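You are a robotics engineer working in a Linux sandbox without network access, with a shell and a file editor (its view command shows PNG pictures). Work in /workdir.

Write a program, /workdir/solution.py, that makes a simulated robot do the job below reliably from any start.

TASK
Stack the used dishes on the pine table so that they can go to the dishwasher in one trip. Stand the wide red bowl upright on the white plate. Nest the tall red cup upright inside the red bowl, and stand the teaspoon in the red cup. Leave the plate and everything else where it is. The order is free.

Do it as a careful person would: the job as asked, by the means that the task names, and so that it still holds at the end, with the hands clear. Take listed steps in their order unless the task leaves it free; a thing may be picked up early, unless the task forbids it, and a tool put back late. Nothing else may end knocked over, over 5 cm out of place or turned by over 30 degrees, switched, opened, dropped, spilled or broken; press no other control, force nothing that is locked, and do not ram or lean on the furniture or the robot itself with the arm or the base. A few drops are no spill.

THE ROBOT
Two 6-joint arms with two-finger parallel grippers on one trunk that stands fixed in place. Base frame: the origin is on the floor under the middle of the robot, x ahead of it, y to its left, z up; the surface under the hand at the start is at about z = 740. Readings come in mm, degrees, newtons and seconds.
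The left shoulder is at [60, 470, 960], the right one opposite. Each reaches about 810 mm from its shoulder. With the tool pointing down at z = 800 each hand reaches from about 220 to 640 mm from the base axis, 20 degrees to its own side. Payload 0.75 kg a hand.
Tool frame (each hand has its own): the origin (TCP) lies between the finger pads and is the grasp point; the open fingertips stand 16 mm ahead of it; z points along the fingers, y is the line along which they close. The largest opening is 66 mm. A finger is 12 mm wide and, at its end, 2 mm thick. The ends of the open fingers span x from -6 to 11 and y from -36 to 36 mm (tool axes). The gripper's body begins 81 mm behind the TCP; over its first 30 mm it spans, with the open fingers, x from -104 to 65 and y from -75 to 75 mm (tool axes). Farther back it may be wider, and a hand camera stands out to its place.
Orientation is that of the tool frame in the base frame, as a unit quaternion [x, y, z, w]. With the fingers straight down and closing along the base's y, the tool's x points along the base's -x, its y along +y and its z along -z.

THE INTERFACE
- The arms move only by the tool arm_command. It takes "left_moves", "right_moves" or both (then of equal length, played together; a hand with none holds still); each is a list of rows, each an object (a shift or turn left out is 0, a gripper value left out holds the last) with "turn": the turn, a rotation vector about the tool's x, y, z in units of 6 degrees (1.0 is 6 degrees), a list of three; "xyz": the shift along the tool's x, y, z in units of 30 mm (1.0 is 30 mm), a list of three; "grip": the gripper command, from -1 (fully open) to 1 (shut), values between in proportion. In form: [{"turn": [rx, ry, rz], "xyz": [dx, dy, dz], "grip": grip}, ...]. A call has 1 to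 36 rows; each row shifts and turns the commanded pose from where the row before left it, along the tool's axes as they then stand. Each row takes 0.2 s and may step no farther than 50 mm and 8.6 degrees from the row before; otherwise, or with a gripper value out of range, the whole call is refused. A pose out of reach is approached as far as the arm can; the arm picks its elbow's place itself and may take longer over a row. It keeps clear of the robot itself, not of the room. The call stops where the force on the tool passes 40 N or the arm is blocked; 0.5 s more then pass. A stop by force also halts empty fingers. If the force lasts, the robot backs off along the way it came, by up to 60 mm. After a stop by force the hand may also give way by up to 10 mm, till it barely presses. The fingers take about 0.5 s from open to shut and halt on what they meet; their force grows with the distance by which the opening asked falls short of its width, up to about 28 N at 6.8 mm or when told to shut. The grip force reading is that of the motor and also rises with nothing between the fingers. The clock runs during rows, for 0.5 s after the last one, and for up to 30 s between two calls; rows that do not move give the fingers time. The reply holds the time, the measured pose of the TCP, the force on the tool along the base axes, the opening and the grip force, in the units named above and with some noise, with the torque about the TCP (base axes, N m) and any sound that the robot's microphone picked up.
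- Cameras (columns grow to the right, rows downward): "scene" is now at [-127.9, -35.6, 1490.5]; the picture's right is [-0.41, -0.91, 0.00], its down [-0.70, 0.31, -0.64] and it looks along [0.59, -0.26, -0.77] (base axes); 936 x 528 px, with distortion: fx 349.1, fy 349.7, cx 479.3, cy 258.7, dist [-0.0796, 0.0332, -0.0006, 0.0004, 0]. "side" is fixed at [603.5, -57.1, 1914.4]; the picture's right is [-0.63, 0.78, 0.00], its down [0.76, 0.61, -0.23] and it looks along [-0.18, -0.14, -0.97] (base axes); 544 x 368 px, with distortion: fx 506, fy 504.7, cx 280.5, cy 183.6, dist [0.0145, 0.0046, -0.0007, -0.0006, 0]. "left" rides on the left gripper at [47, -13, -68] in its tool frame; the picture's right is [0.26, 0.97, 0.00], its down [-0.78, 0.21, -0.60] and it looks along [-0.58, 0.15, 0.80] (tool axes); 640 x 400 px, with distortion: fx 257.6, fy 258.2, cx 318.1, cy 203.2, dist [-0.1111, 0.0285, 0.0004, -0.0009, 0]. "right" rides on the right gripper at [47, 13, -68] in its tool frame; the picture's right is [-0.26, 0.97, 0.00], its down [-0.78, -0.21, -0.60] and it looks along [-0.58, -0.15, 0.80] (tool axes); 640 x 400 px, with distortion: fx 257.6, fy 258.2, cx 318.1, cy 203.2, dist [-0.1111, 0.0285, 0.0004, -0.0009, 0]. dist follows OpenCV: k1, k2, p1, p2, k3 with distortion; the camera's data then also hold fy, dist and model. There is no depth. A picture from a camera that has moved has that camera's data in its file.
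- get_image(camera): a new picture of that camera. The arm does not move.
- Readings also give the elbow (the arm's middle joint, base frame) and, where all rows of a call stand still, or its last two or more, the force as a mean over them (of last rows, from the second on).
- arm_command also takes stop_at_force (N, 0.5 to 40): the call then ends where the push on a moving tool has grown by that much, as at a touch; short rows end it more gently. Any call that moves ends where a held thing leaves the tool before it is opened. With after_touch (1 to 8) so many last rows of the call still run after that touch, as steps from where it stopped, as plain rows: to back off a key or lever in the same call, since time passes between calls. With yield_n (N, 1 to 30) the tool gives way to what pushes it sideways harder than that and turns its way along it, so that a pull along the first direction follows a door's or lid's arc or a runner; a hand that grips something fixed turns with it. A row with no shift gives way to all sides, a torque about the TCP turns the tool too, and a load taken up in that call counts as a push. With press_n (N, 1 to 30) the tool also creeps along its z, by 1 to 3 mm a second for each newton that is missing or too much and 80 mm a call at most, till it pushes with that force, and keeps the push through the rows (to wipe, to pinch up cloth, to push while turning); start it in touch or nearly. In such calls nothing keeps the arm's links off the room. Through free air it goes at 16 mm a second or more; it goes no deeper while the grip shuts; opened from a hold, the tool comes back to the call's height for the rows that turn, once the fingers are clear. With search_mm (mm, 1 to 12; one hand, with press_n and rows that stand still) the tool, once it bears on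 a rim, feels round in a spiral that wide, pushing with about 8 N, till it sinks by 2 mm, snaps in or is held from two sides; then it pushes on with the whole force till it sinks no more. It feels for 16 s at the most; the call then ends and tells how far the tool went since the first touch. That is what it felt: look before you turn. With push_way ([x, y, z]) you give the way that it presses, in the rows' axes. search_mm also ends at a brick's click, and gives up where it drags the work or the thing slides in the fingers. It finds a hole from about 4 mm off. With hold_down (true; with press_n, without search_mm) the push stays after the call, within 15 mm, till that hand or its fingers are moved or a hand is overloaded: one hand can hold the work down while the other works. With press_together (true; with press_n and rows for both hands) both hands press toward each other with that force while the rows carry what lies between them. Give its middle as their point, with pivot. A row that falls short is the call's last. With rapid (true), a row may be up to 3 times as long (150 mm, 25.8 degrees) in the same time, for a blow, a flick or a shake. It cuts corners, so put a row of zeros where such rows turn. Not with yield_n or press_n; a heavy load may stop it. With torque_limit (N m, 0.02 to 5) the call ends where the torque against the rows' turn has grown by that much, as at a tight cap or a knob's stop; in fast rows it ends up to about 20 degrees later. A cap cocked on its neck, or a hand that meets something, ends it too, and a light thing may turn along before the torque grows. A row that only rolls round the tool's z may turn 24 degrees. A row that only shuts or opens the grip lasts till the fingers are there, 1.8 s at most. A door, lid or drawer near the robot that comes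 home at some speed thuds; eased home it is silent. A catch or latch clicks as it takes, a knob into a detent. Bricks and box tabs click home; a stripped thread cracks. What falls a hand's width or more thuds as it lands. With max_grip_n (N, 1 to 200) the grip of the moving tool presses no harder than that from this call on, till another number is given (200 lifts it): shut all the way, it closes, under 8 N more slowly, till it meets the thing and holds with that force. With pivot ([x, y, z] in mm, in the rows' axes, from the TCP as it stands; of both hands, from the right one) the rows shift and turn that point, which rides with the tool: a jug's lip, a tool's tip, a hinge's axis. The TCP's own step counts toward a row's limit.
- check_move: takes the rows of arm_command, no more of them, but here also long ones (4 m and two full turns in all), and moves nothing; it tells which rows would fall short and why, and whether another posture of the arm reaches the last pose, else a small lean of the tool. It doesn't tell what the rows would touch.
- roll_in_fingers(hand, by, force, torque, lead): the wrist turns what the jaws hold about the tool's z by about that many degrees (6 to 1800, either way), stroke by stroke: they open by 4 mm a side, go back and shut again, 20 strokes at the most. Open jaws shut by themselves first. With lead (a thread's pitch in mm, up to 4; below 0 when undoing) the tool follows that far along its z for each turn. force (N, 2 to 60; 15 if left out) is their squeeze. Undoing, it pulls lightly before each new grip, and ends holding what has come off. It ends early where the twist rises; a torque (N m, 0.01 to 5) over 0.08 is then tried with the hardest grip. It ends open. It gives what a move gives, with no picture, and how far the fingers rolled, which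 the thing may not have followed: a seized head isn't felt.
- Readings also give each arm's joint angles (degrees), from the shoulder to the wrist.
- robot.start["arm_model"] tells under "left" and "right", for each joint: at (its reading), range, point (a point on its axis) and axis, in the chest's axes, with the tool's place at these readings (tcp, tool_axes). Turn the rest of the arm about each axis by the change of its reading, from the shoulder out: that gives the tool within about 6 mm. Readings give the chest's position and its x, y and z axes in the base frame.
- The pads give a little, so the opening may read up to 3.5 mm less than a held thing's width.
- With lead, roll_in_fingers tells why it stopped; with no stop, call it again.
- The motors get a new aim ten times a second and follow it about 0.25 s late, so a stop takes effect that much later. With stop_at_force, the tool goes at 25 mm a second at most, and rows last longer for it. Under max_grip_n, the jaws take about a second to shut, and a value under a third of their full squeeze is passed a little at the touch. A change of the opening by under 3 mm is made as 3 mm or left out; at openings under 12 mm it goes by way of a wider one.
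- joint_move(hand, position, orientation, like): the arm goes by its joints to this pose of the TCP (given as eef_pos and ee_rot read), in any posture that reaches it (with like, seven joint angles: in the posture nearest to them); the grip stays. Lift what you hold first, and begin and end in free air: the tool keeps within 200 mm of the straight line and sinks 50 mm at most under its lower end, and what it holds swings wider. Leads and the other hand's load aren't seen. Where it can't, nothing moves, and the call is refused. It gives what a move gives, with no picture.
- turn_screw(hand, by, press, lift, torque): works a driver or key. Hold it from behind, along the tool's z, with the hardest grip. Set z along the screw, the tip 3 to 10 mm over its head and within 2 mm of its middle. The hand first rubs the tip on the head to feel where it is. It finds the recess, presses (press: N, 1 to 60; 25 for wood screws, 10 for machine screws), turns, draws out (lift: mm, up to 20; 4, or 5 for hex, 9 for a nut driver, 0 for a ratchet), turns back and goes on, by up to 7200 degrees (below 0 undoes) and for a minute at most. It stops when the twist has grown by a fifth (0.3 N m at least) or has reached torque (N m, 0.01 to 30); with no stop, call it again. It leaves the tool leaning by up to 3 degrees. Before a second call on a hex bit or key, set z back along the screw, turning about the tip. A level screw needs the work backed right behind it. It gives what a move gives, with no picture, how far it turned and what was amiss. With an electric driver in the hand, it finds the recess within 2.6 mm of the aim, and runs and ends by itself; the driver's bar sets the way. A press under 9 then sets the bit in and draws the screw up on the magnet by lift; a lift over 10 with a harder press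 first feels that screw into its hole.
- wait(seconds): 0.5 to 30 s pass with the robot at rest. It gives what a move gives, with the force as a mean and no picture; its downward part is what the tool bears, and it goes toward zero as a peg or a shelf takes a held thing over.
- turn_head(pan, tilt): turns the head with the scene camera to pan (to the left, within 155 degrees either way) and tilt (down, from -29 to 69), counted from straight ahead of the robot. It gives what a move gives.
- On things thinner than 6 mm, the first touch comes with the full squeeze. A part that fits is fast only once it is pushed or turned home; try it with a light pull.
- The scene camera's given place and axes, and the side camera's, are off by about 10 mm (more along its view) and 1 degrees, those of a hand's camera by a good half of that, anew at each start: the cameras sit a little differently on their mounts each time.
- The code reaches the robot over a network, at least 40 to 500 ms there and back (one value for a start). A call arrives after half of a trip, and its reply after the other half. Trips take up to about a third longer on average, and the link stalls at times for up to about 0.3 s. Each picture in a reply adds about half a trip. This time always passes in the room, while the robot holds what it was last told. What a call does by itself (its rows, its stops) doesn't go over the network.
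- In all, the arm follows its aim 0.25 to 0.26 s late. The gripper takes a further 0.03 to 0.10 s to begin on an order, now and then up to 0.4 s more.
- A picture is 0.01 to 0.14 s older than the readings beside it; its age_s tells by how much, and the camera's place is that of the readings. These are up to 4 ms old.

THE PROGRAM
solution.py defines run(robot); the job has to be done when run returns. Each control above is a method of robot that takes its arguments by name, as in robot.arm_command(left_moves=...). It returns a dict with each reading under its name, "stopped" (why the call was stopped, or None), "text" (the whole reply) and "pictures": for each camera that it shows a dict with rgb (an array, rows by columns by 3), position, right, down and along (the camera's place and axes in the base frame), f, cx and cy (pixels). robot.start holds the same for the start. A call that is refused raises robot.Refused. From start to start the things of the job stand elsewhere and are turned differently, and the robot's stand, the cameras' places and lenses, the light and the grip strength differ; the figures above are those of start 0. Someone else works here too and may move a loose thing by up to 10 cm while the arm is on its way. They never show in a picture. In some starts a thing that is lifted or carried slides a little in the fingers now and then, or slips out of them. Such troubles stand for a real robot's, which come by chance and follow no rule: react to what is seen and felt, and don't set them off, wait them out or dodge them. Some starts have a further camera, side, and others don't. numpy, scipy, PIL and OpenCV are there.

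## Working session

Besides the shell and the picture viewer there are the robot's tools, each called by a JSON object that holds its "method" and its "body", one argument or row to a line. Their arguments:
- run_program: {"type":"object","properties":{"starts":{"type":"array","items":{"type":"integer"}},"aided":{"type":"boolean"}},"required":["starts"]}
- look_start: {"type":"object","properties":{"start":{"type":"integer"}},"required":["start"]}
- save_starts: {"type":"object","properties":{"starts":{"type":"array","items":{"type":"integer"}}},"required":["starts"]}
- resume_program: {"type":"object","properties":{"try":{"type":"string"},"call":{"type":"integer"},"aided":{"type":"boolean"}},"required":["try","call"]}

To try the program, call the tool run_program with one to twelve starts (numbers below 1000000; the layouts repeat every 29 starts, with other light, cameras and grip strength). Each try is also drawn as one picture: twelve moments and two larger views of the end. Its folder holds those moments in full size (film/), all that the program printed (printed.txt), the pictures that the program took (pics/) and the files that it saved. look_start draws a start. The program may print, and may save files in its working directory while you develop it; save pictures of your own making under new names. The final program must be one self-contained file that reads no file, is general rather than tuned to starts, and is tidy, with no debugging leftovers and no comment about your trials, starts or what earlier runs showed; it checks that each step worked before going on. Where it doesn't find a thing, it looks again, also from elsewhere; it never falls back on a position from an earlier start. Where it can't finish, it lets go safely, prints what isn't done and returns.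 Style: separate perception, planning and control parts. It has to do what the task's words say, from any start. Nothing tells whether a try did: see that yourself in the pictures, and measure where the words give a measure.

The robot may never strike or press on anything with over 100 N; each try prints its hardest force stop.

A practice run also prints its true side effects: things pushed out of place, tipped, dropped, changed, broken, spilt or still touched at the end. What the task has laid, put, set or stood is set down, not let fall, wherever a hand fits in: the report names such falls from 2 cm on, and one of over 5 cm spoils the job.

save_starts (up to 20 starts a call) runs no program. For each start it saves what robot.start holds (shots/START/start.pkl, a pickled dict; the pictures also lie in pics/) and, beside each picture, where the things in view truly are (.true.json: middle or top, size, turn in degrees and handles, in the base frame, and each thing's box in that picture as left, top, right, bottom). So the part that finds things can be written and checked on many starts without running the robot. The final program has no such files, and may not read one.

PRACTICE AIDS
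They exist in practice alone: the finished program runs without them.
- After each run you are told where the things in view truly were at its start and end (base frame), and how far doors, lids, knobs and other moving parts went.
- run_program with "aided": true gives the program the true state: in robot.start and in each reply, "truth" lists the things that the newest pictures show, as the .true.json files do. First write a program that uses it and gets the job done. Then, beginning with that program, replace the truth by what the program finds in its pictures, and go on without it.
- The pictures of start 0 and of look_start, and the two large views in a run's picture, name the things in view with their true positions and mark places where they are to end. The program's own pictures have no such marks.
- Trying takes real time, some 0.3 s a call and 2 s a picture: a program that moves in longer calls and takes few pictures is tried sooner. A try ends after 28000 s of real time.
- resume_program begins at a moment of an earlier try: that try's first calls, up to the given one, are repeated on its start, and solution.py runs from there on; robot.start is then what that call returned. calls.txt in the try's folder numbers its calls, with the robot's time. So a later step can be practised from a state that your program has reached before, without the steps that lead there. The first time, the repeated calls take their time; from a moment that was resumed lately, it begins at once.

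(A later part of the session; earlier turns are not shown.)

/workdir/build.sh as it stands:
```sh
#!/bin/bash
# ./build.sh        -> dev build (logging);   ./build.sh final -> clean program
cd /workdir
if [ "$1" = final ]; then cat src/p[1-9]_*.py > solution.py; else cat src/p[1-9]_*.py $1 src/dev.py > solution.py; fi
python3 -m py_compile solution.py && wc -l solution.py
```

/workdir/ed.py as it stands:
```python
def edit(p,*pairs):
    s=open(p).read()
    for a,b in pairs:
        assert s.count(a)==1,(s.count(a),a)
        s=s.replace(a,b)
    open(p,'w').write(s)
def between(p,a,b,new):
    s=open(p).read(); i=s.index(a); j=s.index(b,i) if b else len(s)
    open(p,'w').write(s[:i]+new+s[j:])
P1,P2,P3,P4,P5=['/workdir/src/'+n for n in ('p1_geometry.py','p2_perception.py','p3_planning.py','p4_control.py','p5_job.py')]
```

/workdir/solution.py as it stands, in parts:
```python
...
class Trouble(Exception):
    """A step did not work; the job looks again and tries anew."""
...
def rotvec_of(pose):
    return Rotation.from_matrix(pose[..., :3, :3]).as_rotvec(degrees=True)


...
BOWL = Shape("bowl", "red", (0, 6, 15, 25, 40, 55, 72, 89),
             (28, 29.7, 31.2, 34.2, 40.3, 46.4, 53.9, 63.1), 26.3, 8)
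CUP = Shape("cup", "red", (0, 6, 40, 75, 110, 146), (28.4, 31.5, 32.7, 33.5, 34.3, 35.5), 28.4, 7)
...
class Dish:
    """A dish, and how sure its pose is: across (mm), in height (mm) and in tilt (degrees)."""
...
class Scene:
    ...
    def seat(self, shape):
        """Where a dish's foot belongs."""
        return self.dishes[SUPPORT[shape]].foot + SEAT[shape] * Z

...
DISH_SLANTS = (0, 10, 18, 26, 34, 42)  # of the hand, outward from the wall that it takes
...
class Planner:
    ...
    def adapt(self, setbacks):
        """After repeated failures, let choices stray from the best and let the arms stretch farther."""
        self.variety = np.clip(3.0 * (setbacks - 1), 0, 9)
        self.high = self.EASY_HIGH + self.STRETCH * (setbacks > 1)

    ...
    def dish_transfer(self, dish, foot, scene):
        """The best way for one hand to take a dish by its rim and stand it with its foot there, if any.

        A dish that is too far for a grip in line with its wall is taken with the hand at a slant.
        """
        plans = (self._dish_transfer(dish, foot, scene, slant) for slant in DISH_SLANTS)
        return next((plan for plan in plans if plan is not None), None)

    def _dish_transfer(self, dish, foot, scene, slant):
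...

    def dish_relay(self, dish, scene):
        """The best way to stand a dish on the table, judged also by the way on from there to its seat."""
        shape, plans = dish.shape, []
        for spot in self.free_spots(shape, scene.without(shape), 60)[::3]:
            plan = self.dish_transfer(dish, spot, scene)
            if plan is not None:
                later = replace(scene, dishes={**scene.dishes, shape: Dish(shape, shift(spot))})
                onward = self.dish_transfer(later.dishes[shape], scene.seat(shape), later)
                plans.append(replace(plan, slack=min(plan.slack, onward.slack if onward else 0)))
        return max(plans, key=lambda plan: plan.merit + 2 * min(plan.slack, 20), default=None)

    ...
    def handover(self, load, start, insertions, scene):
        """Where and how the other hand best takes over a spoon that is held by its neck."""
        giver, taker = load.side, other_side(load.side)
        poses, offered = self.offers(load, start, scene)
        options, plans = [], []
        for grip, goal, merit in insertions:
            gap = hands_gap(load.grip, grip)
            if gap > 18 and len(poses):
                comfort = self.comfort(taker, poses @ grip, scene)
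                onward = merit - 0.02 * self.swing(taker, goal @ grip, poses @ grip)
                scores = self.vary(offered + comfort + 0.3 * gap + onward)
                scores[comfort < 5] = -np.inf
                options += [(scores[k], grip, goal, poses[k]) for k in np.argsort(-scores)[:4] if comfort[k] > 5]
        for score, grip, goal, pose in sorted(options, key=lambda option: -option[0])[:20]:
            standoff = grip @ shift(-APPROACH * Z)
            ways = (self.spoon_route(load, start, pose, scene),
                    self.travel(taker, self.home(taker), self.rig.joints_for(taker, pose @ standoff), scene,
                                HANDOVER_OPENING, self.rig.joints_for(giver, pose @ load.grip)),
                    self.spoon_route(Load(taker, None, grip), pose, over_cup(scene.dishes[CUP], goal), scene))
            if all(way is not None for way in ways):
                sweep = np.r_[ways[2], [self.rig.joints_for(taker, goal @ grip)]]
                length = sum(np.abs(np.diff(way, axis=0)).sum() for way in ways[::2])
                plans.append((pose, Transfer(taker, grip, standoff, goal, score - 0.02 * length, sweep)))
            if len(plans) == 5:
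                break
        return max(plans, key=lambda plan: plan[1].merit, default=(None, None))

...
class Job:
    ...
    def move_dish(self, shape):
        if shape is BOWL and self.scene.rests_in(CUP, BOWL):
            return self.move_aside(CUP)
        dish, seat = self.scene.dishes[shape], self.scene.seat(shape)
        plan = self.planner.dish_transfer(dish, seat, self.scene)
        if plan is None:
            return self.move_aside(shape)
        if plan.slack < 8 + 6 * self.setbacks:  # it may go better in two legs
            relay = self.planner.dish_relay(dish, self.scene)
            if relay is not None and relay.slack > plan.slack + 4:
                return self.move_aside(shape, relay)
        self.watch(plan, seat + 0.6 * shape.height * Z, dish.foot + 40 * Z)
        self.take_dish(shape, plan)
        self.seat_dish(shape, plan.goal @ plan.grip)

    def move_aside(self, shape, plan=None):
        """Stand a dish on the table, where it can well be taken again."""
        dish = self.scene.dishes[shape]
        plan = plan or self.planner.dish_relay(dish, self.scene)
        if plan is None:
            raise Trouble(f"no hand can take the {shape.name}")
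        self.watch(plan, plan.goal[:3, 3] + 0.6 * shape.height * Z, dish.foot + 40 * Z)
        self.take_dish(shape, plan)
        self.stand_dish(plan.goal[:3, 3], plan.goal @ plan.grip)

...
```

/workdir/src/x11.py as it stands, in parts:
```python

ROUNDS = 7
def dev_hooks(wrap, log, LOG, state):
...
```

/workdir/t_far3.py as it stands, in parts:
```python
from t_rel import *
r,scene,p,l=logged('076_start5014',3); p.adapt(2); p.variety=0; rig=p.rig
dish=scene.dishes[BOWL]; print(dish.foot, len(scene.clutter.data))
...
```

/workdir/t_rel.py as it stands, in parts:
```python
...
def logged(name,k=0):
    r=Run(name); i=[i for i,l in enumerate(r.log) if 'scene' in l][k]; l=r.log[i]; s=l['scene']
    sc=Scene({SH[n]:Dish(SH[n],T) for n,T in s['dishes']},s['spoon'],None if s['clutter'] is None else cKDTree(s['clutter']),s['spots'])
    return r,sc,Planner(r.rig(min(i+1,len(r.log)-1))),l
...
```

View /workdir/v/a.png

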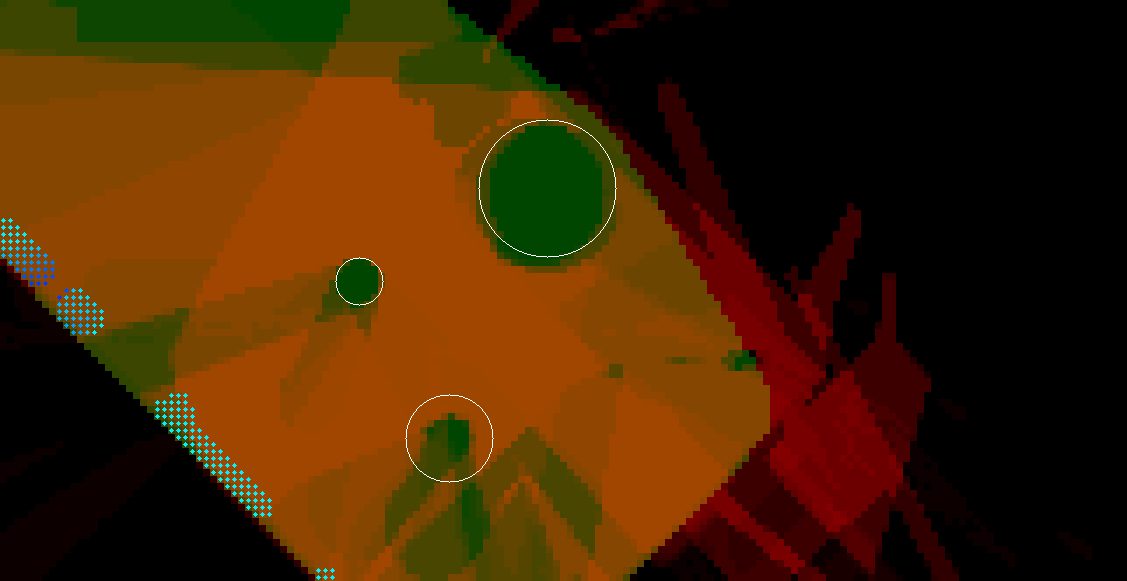

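```bash
cd /workdir && python3 - <<'E'
from ed import *
edit(P3,
('''    def dish_relay(self, dish, scene):
        """The best way to stand a dish on the table, judged also by the way on from there to its seat."""
''','''    def dish_relay(self, dish, scene, then):
        """The best way to stand a dish on the table, judged also by how the shape that goes then gets to its seat."""
'''),
("onward = self.dish_transfer(later.dishes[shape], scene.seat(shape), later)","onward = self.dish_transfer(later.dishes[then], scene.seat(then), later)"),
("return max(plans, key=lambda plan: plan.merit + 2 * min(plan.slack, 20), default=None)","return max(plans, key=lambda plan: (plan.slack > 0, plan.merit + 2 * min(plan.slack, 20)), default=None)"))
edit(P5,
('''        if plan is None:
            return self.move_aside(shape)
        if plan.slack < 8 + 6 * self.setbacks:  # it may go better in two legs
            relay = self.planner.dish_relay(dish, self.scene)
            if relay is not None and relay.slack > plan.slack + 4:
                return self.move_aside(shape, relay)
''','''        if plan is None or plan.slack < 8 + 6 * self.setbacks:  # it may go better in two legs
            relay = self.planner.dish_relay(dish, self.scene, shape)
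            if relay is not None and (plan is None or relay.slack > plan.slack + 4):
                return self.move_aside(shape, relay)
        if plan is None:
            return self.make_way(shape)
'''),
('''    def move_aside(self, shape, plan=None):
''','''    def make_way(self, shape):
        """No hand can take a dish; if the cup is in the arm's way to it, stand the cup elsewhere."""
        plan = None if shape is CUP else self.planner.dish_relay(self.scene.dishes[CUP], self.scene, shape)
        if plan is None or plan.slack <= 0:
            raise Trouble(f"no hand can take the {shape.name}")
        self.move_aside(CUP, plan)

    def move_aside(self, shape, plan=None):
'''),
("plan = plan or self.planner.dish_relay(dish, self.scene)","plan = plan or self.planner.dish_relay(dish, self.scene, shape)"))
E
cat > t_far4.py <<'E'
from t_rel import *
r,scene,p,l=logged('076_start5014',3)
for sb in (0,2):
    p.adapt(sb); t=time.time(); plan=p.dish_relay(scene.dishes[CUP],scene,BOWL); print(sb,plan.side,plan.slack,plan.goal[:3,3],time.time()-t)
later=replace(scene,dishes={**scene.dishes,CUP:Dish(CUP,plan.goal)})
q=p.dish_transfer(later.dishes[BOWL],later.seat(BOWL),later); print(q.side,q.slack,np.linalg.norm(rotvec_of(q.tipping)))
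E
python3 t_far4.py; ./build.sh src/x11.py; sed -i 's/ROUNDS = 7/ROUNDS = 10/' solution.py
```

```text
0 right 0 [ 330. -160.  740.] 4.834053039550781
2 right 0.3219430623602335 [ 450. -280.  740.] 5.0374627113342285
right 0.3219430623602335 26.000000000000007
2379 solution.py
```

```bash
cd /workdir && python3 - <<'E'
from ed import *
edit(P3,
('''        plans = (self._dish_transfer(dish, foot, scene, slant) for slant in DISH_SLANTS)
        return next((plan for plan in plans if plan is not None), None)
''','''        plans = []
        for plan in filter(None, (self._dish_transfer(dish, foot, scene, slant) for slant in DISH_SLANTS)):
            if plan.slack > 1.5:
                return plan
            plans.append(plan)
        return max(plans, key=lambda plan: plan.slack, default=None)
'''))
E
python3 t_far4.py; ./build.sh src/x11.py; sed -i 's/ROUNDS = 7/ROUNDS = 10/' solution.py
```

```text
0 right 0 [ 330. -160.  740.] 4.972631454467773
2 right 1.5694394796301623 [ 290. -200.  740.] 7.343640565872192
right 1.5694394796301623 34.000000000000014
2383 solution.py
```

{"method": "resume_program", "body": {
  "try": "runs/074_start5014",
  "call": 36
}}

```text
start 5014: the program ran to its end; ended at 477 s after 235 calls; force stops 0; side effects: none; picture: runs/077_start5014/film.png
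truly, at the start (base frame, mm): red bowl middle [694.0, -168.0, 785.0], turned -7.0 degrees; side plate middle [429.0, -20.0, 750.0], turned -145.0 degrees; red cup middle [558.0, -289.0, 813.0], turned -6.0 degrees; teaspoon middle [670.0, 214.0, 747.0], turned 95.0 degrees
truly, at the end (base frame, mm): red bowl middle [429.0, -16.0, 791.0], turned 54.0 degrees; side plate middle [429.0, -20.0, 750.0], turned -145.0 degrees; red cup middle [428.0, -17.0, 839.0], turned -4.0 degrees; teaspoon middle [435.0, -11.0, 838.0], turned -127.0 degrees
Trying again: no hand can take the bowl
Trying again: no hand can take the bowl
Done: the bowl is on the plate, the cup in the bowl and the spoon in the cup.
```

```bash
cd /workdir && grep -E "PLAN|TROUBLE|move_|make_way|grip 0|take_dish" runs/077_start5014/out.txt | cut -c1-200; sed -n '/take_dish bowl/,/release_dish/p' runs/077_start5014/out.txt | cut -c1-230 | head -50
```

```text
[ 104.8] move_dish bowl
[ 104.8] make_way bowl
[ 104.8] TROUBLE no hand can take the bowl
[ 104.8] move_dish bowl
[ 104.8] make_way bowl
[ 104.8] TROUBLE no hand can take the bowl
[ 104.8] move_dish bowl
[ 104.8] make_way bowl
[ 104.8] move_aside cup
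[ 145.3]    PLAN right slant 0.0 slack 1.5 [  18.8   36.2   74.3    0.9   69.3 -118.3]
[ 145.3] take_dish cup
[ 158.9]    right grip 0 -> 3.5 25.0 [ 537.2 -311.8  864.5] F [-2.4, -0.2, 5.0]
[ 198.8] move_dish bowl
[ 209.9]    PLAN right slant 34.0 slack 0.0 [19.8 64.  52.2 79.  10.4  4.8]
[ 209.9] take_dish bowl
[ 226.0]    right grip 0 -> 2.1 23.1 [ 742.2 -195.   812.4] F [-8.1, -3.4, 7.4]
[ 270.6] move_dish cup
[ 276.5]    PLAN right slant 0.0 slack 18.3 [  48.7    9.7  118.8  -10.5   39.3 -140.6]
[ 276.5] take_dish cup
[ 291.5]    right grip 0 -> 4.5 24.5 [ 334.6 -194.7  866.2] F [-2.1, -3.6, 3.1]
[ 341.7] move_spoon
[ 367.2]    left grip 0 -> 2.1 25.7 [671.2 207.8 763.5] F [-18.8, 7.5, 2.9]
[ 395.6]    right grip 0 -> 1.4 24.3 [612.7  -8.  862.7] F [-10.6, -7.9, 7.0]
[ 209.9] take_dish bowl
[ 215.3]       r pace36 at [ 685.6 -231.9  846.5] off [-3.6 -3.2  0.1] 0.4deg F [-12.1, -6.4, 6.4] w 65.5
[ 215.3]    fit ['s32', 'r33'] L  | plate [431.5 -23.4 740. ] t0.0 79/79 | bowl [ 786.9 -165.5  740. ] t0.0 215/224 | cup [ 330.3 -160.6  740. ] t0.0 138/138
[ 218.0]    right grip 44.0 -> 43.4 0.0 [ 685.6 -230.3  846. ] F [-12.6, -6.4, 7.4]
[ 219.3]       r pace10 at [ 686.1 -230.9  845.3] off [-2.8 -1.2 -1.2] 0.5deg F [-7.3, -3.0, 3.1] w 43.4
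[ 222.1]       r pace10 at [ 739.9 -196.8  809.7] off [-2.9 -1.3 -3.4] 0.5deg F [-8.8, -3.4, 11.2] w 43.4
[ 223.2]       r pace10 at [ 742.4 -196.3  813. ] off [-0.4 -0.7 -0.1] 0.2deg F [-10.6, -4.4, 11.4] w 43.4
[ 223.2]    fit ['s34', 'r35'] L  | plate [431.1 -23.3 740. ] t0.0 80/80 | bowl [ 785.9 -165.7  740. ] t0.0 169/177 | cup [ 329.7 -160.4  740. ] t0.0 136/138
[ 226.0]    right grip 0 -> 2.1 23.1 [ 742.2 -195.   812.4] F [-8.1, -3.4, 7.4]
[ 227.3]       r pace10 at [ 738.4 -197.7  802.9] off [ -3.8  -2.7 -29.4] 2.2deg F [11.5, 3.2, -16.1] w 2.1
[ 229.0]       r pace10 at [ 740.4 -194.1  823. ] off [-1.8  0.9 -9.3] 0.9deg F [13.2, 3.8, -15.8] w 2.1
[ 230.2]       r pace10 at [ 741.  -193.2  829. ] off [-1.2  1.9 -3.4] 0.4deg F [14.2, 4.4, -16.5] w 2.1
[ 230.2] seat_dish bowl
[ 230.2]    fit ['s36', 'l37', 'r38'] L  | plate [429.8 -23.7 740. ] t0.1 162/162 | bowl [ 815.  -142.7  799.4] t35.7 171/203 | cup [ 328.  -160.8  740.1] t0.0 263/265
[ 230.2] carry_dish
[ 230.2]    PATH bowl inside 119 [(815, -143, 799, 190), (776, -131, 798, 220), (725, -115, 796, 270), (674, -99, 794, 313), (622, -83, 792, 269), (584, -71, 791, 239), (533, -55, 789, 203), (481, -40, 787, 163), (430, -24, 785, 1
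[ 237.0]       r pace20 at [438.7 -80.3 861.3] off [ 0.6 -1.3 -0.4] 0.4deg F [2.1, 0.8, -9.0] w 2.1
[ 237.0]    fit ['s39', 'l40', 'r41'] L  | plate [431.  -23.2 739.9] t0.1 138/139 | bowl [432.2 -23.3 783.5] t1.5 289/302 | cup [ 329.4 -160.6  740.1] t0.1 260/266
[ 240.3]       r pace10 at [438.2 -80.4 865.5] off [ 0.9 -1.6  3.2] 0.2deg F [-1.3, -1.1, -7.9] w 2.1
[ 241.9]       r pace10 at [442.7 -76.1 864. ] off [ 5.4  2.7 27.8] 2.6deg F [2.0, 0.4, 5.0] w 2.1
[ 243.4]       r pace10 at [438.4 -78.2 840.6] off [1.  0.6 4.3] 0.6deg F [-3.0, -0.7, 3.1] w 2.1
[ 244.5]       r pace10 at [436.5 -78.1 837.4] off [-0.8  0.7  1.1] 0.2deg F [-7.0, -5.6, 2.7] w 2.1
[ 245.7]       r pace10 at [436.3 -78.2 836.4] off [-1.   0.6  0.2] 0.1deg F [-1.1, -0.9, 4.5] w 2.1
[ 245.7]    fit ['s42', 'l43', 'r44'] L  | plate [431.  -23.2 739.9] t0.1 131/133 | bowl [430.  -23.2 757. ] t0.1 285/297 | cup [ 329.1 -160.6  740.1] t0.0 262/266
[ 245.7] set_dish_down
[ 250.4]    touch [438.  -76.2 824.7] [2.6, 0.8, 11.1] tips 808.9
[ 250.4]    fit ['s45', 'l46', 'r47'] L  | plate [430.9 -23.1 739.9] t0.1 129/131 | bowl [431.8 -19.4 746.4] t1.2 286/301 | cup [ 329.3 -160.6  740.1] t0.0 265/267
[ 250.4] release_dish
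```

View /workdir/runs/077_start5014/film.png

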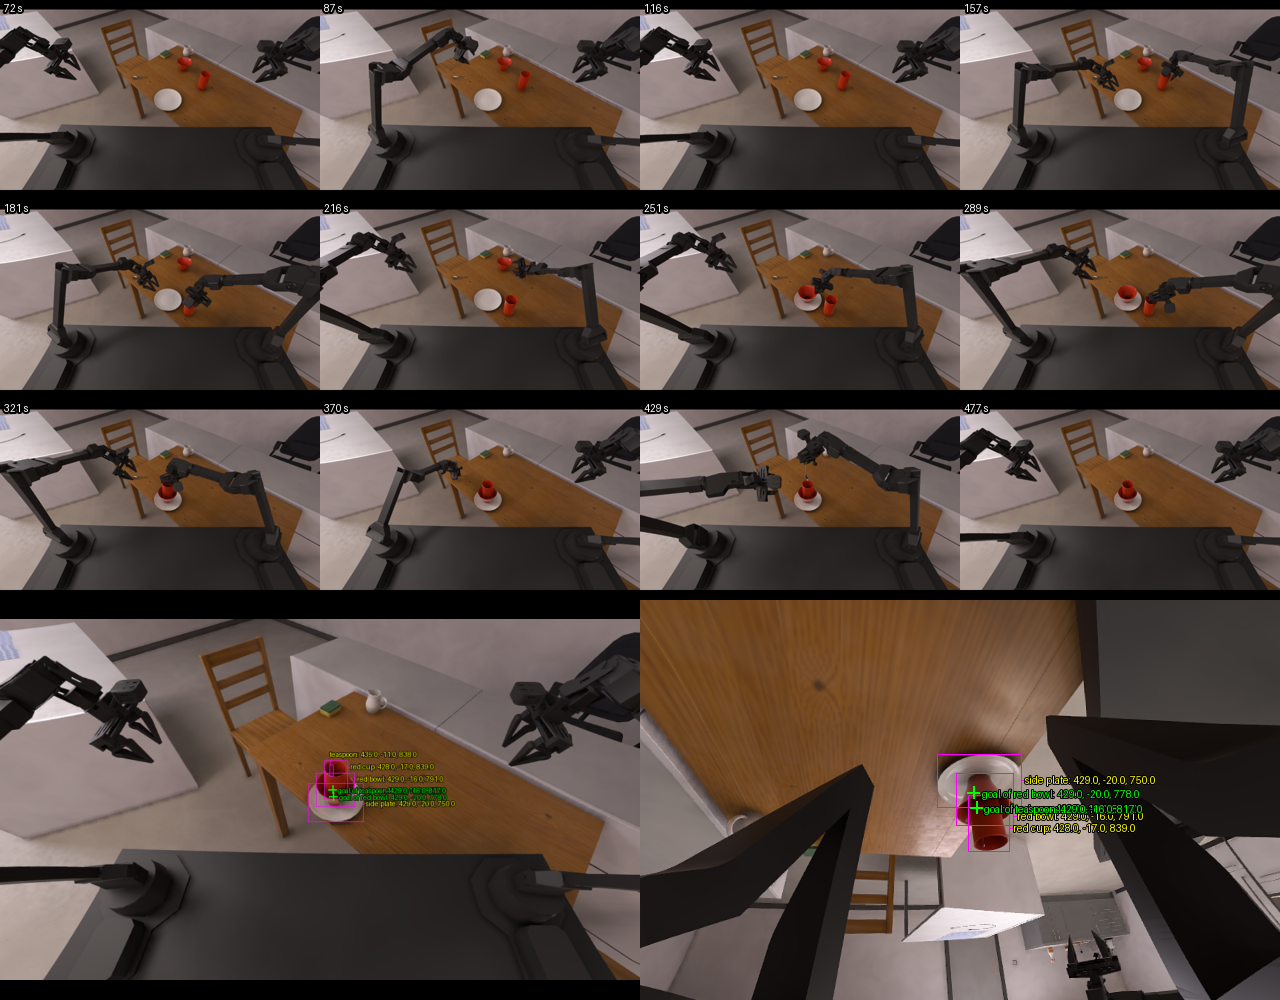

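```bash
cd /workdir && cp src/x11.py src/x12.py && printf '\nDISH_SLANTS = DISH_SLANTS[::-1]\nROUNDS = 1\n' >> src/x12.py && ./build.sh src/x12.py && python3 -c "print([(s,s%29) for s in (5000,5002,5011,5004)])"
```

```text
2386 solution.py
[(5000, 12), (5002, 14), (5011, 23), (5004, 16)]
```

{"method": "run_program", "body": {
  "starts": [5000,5002,5011,5004]
}}

```text
start 5000: the program ran to its end; ended at 49 s after 28 calls; force stops 0; side effects: none; picture: runs/078_start5000/film.png
truly, at the start (base frame, mm): red bowl middle [650.0, -112.0, 785.0], turned 95.0 degrees; side plate middle [324.0, -283.0, 750.0], turned -180.0 degrees; red cup middle [570.0, -362.0, 813.0], turned -178.0 degrees; teaspoon middle [484.0, 59.0, 747.0], turned 106.0 degrees
truly, at the end (base frame, mm): red bowl middle [688.0, -204.0, 785.0], turned 95.0 degrees; side plate middle [324.0, -283.0, 750.0], turned -180.0 degrees; red cup middle [570.0, -362.0, 813.0], turned -178.0 degrees; teaspoon middle [484.0, 59.0, 747.0], turned 106.0 degrees
Trying again: the bowl has moved
Not done: standing the bowl on the plate; nesting the cup upright in the bowl; standing the spoon in the cup.

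start 5002: the program ran to its end; ended at 47 s after 28 calls; force stops 0; side effects: none; picture: runs/078_start5002/film.png
truly, at the start (base frame, mm): red bowl middle [651.0, 154.0, 785.0], turned 88.0 degrees; side plate middle [321.0, 52.0, 750.0], turned 170.0 degrees; red cup middle [577.0, -198.0, 813.0], turned 86.0 degrees; teaspoon middle [391.0, 343.0, 747.0], turned -81.0 degrees
truly, at the end (base frame, mm): red bowl middle [558.0, 157.0, 785.0], turned 88.0 degrees; side plate middle [321.0, 52.0, 750.0], turned 170.0 degrees; red cup middle [577.0, -198.0, 813.0], turned 86.0 degrees; teaspoon middle [391.0, 343.0, 747.0], turned -81.0 degrees
Trying again: the bowl has moved
Not done: standing the bowl on the plate; nesting the cup upright in the bowl; standing the spoon in the cup.

start 5011: the program ran to its end; ended at 56 s after 28 calls; force stops 0; side effects: none; picture: runs/078_start5011/film.png
truly, at the start (base frame, mm): red bowl middle [682.0, 143.0, 785.0], turned 12.0 degrees; side plate middle [328.0, 15.0, 750.0], turned -80.0 degrees; red cup middle [526.0, -266.0, 813.0], turned 61.0 degrees; teaspoon middle [385.0, 245.0, 747.0], turned -103.0 degrees
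truly, at the end (base frame, mm): red bowl middle [736.0, 139.0, 785.0], turned 14.0 degrees; side plate middle [328.0, 15.0, 750.0], turned -80.0 degrees; red cup middle [526.0, -266.0, 813.0], turned 61.0 degrees; teaspoon middle [385.0, 245.0, 747.0], turned -103.0 degrees
Trying again: the bowl has moved
Not done: standing the bowl on the plate; nesting the cup upright in the bowl; standing the spoon in the cup.

start 5004: the program ran to its end; ended at 89 s after 70 calls; force stops 0; side effects: none; picture: runs/078_start5004/film.png
truly, at the start (base frame, mm): red bowl middle [566.0, 231.0, 785.0], turned -179.0 degrees; side plate middle [390.0, 18.0, 750.0], turned -92.0 degrees; red cup middle [587.0, -166.0, 813.0], turned 78.0 degrees; teaspoon middle [424.0, 257.0, 747.0], turned -79.0 degrees
truly, at the end (base frame, mm): red bowl middle [393.0, 16.0, 791.0], turned 179.0 degrees; side plate middle [390.0, 18.0, 750.0], turned -92.0 degrees; red cup middle [587.0, -166.0, 813.0], turned 78.0 degrees; teaspoon middle [424.0, 257.0, 747.0], turned -79.0 degrees
Not done: nesting the cup upright in the bowl; standing the spoon in the cup.
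```

```bash
cd /workdir && cat build.sh && grep -n "def dish_relay" -A 14 src/p3_planning.py && wc -l src/p*.py
```

```text
#!/bin/bash
# ./build.sh        -> dev build (logging);   ./build.sh final -> clean program
cd /workdir
if [ "$1" = final ]; then cat src/p[1-9]_*.py > solution.py; else cat src/p[1-9]_*.py $1 src/dev.py > solution.py; fi
python3 -m py_compile solution.py && wc -l solution.py
331:    def dish_relay(self, dish, scene, then):
332-        """The best way to stand a dish on the table, judged also by how the shape that goes then gets to its seat."""
333-        shape, plans = dish.shape, []
334-        for spot in self.free_spots(shape, scene.without(shape), 60)[::3]:
335-            plan = self.dish_transfer(dish, spot, scene)
336-            if plan is not None:
337-                later = replace(scene, dishes={**scene.dishes, shape: Dish(shape, shift(spot))})
338-                onward = self.dish_transfer(later.dishes[then], scene.seat(then), later)
339-                plans.append(replace(plan, slack=min(plan.slack, onward.slack if onward else 0)))
340-        return max(plans, key=lambda plan: (plan.slack > 0, plan.merit + 2 * min(plan.slack, 20)), default=None)
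341-
342-    def dish_landing(self, load, goals, scene, aim, lift):
343-        """The best upright pose at one of the goals for a held dish, with the tool near its aim.
344-
345-        The dish is to come down from the height of lift.
   365 src/p1_geometry.py
   683 src/p2_perception.py
   516 src/p3_planning.py
   197 src/p4_control.py
   534 src/p5_job.py
  2295 total
```

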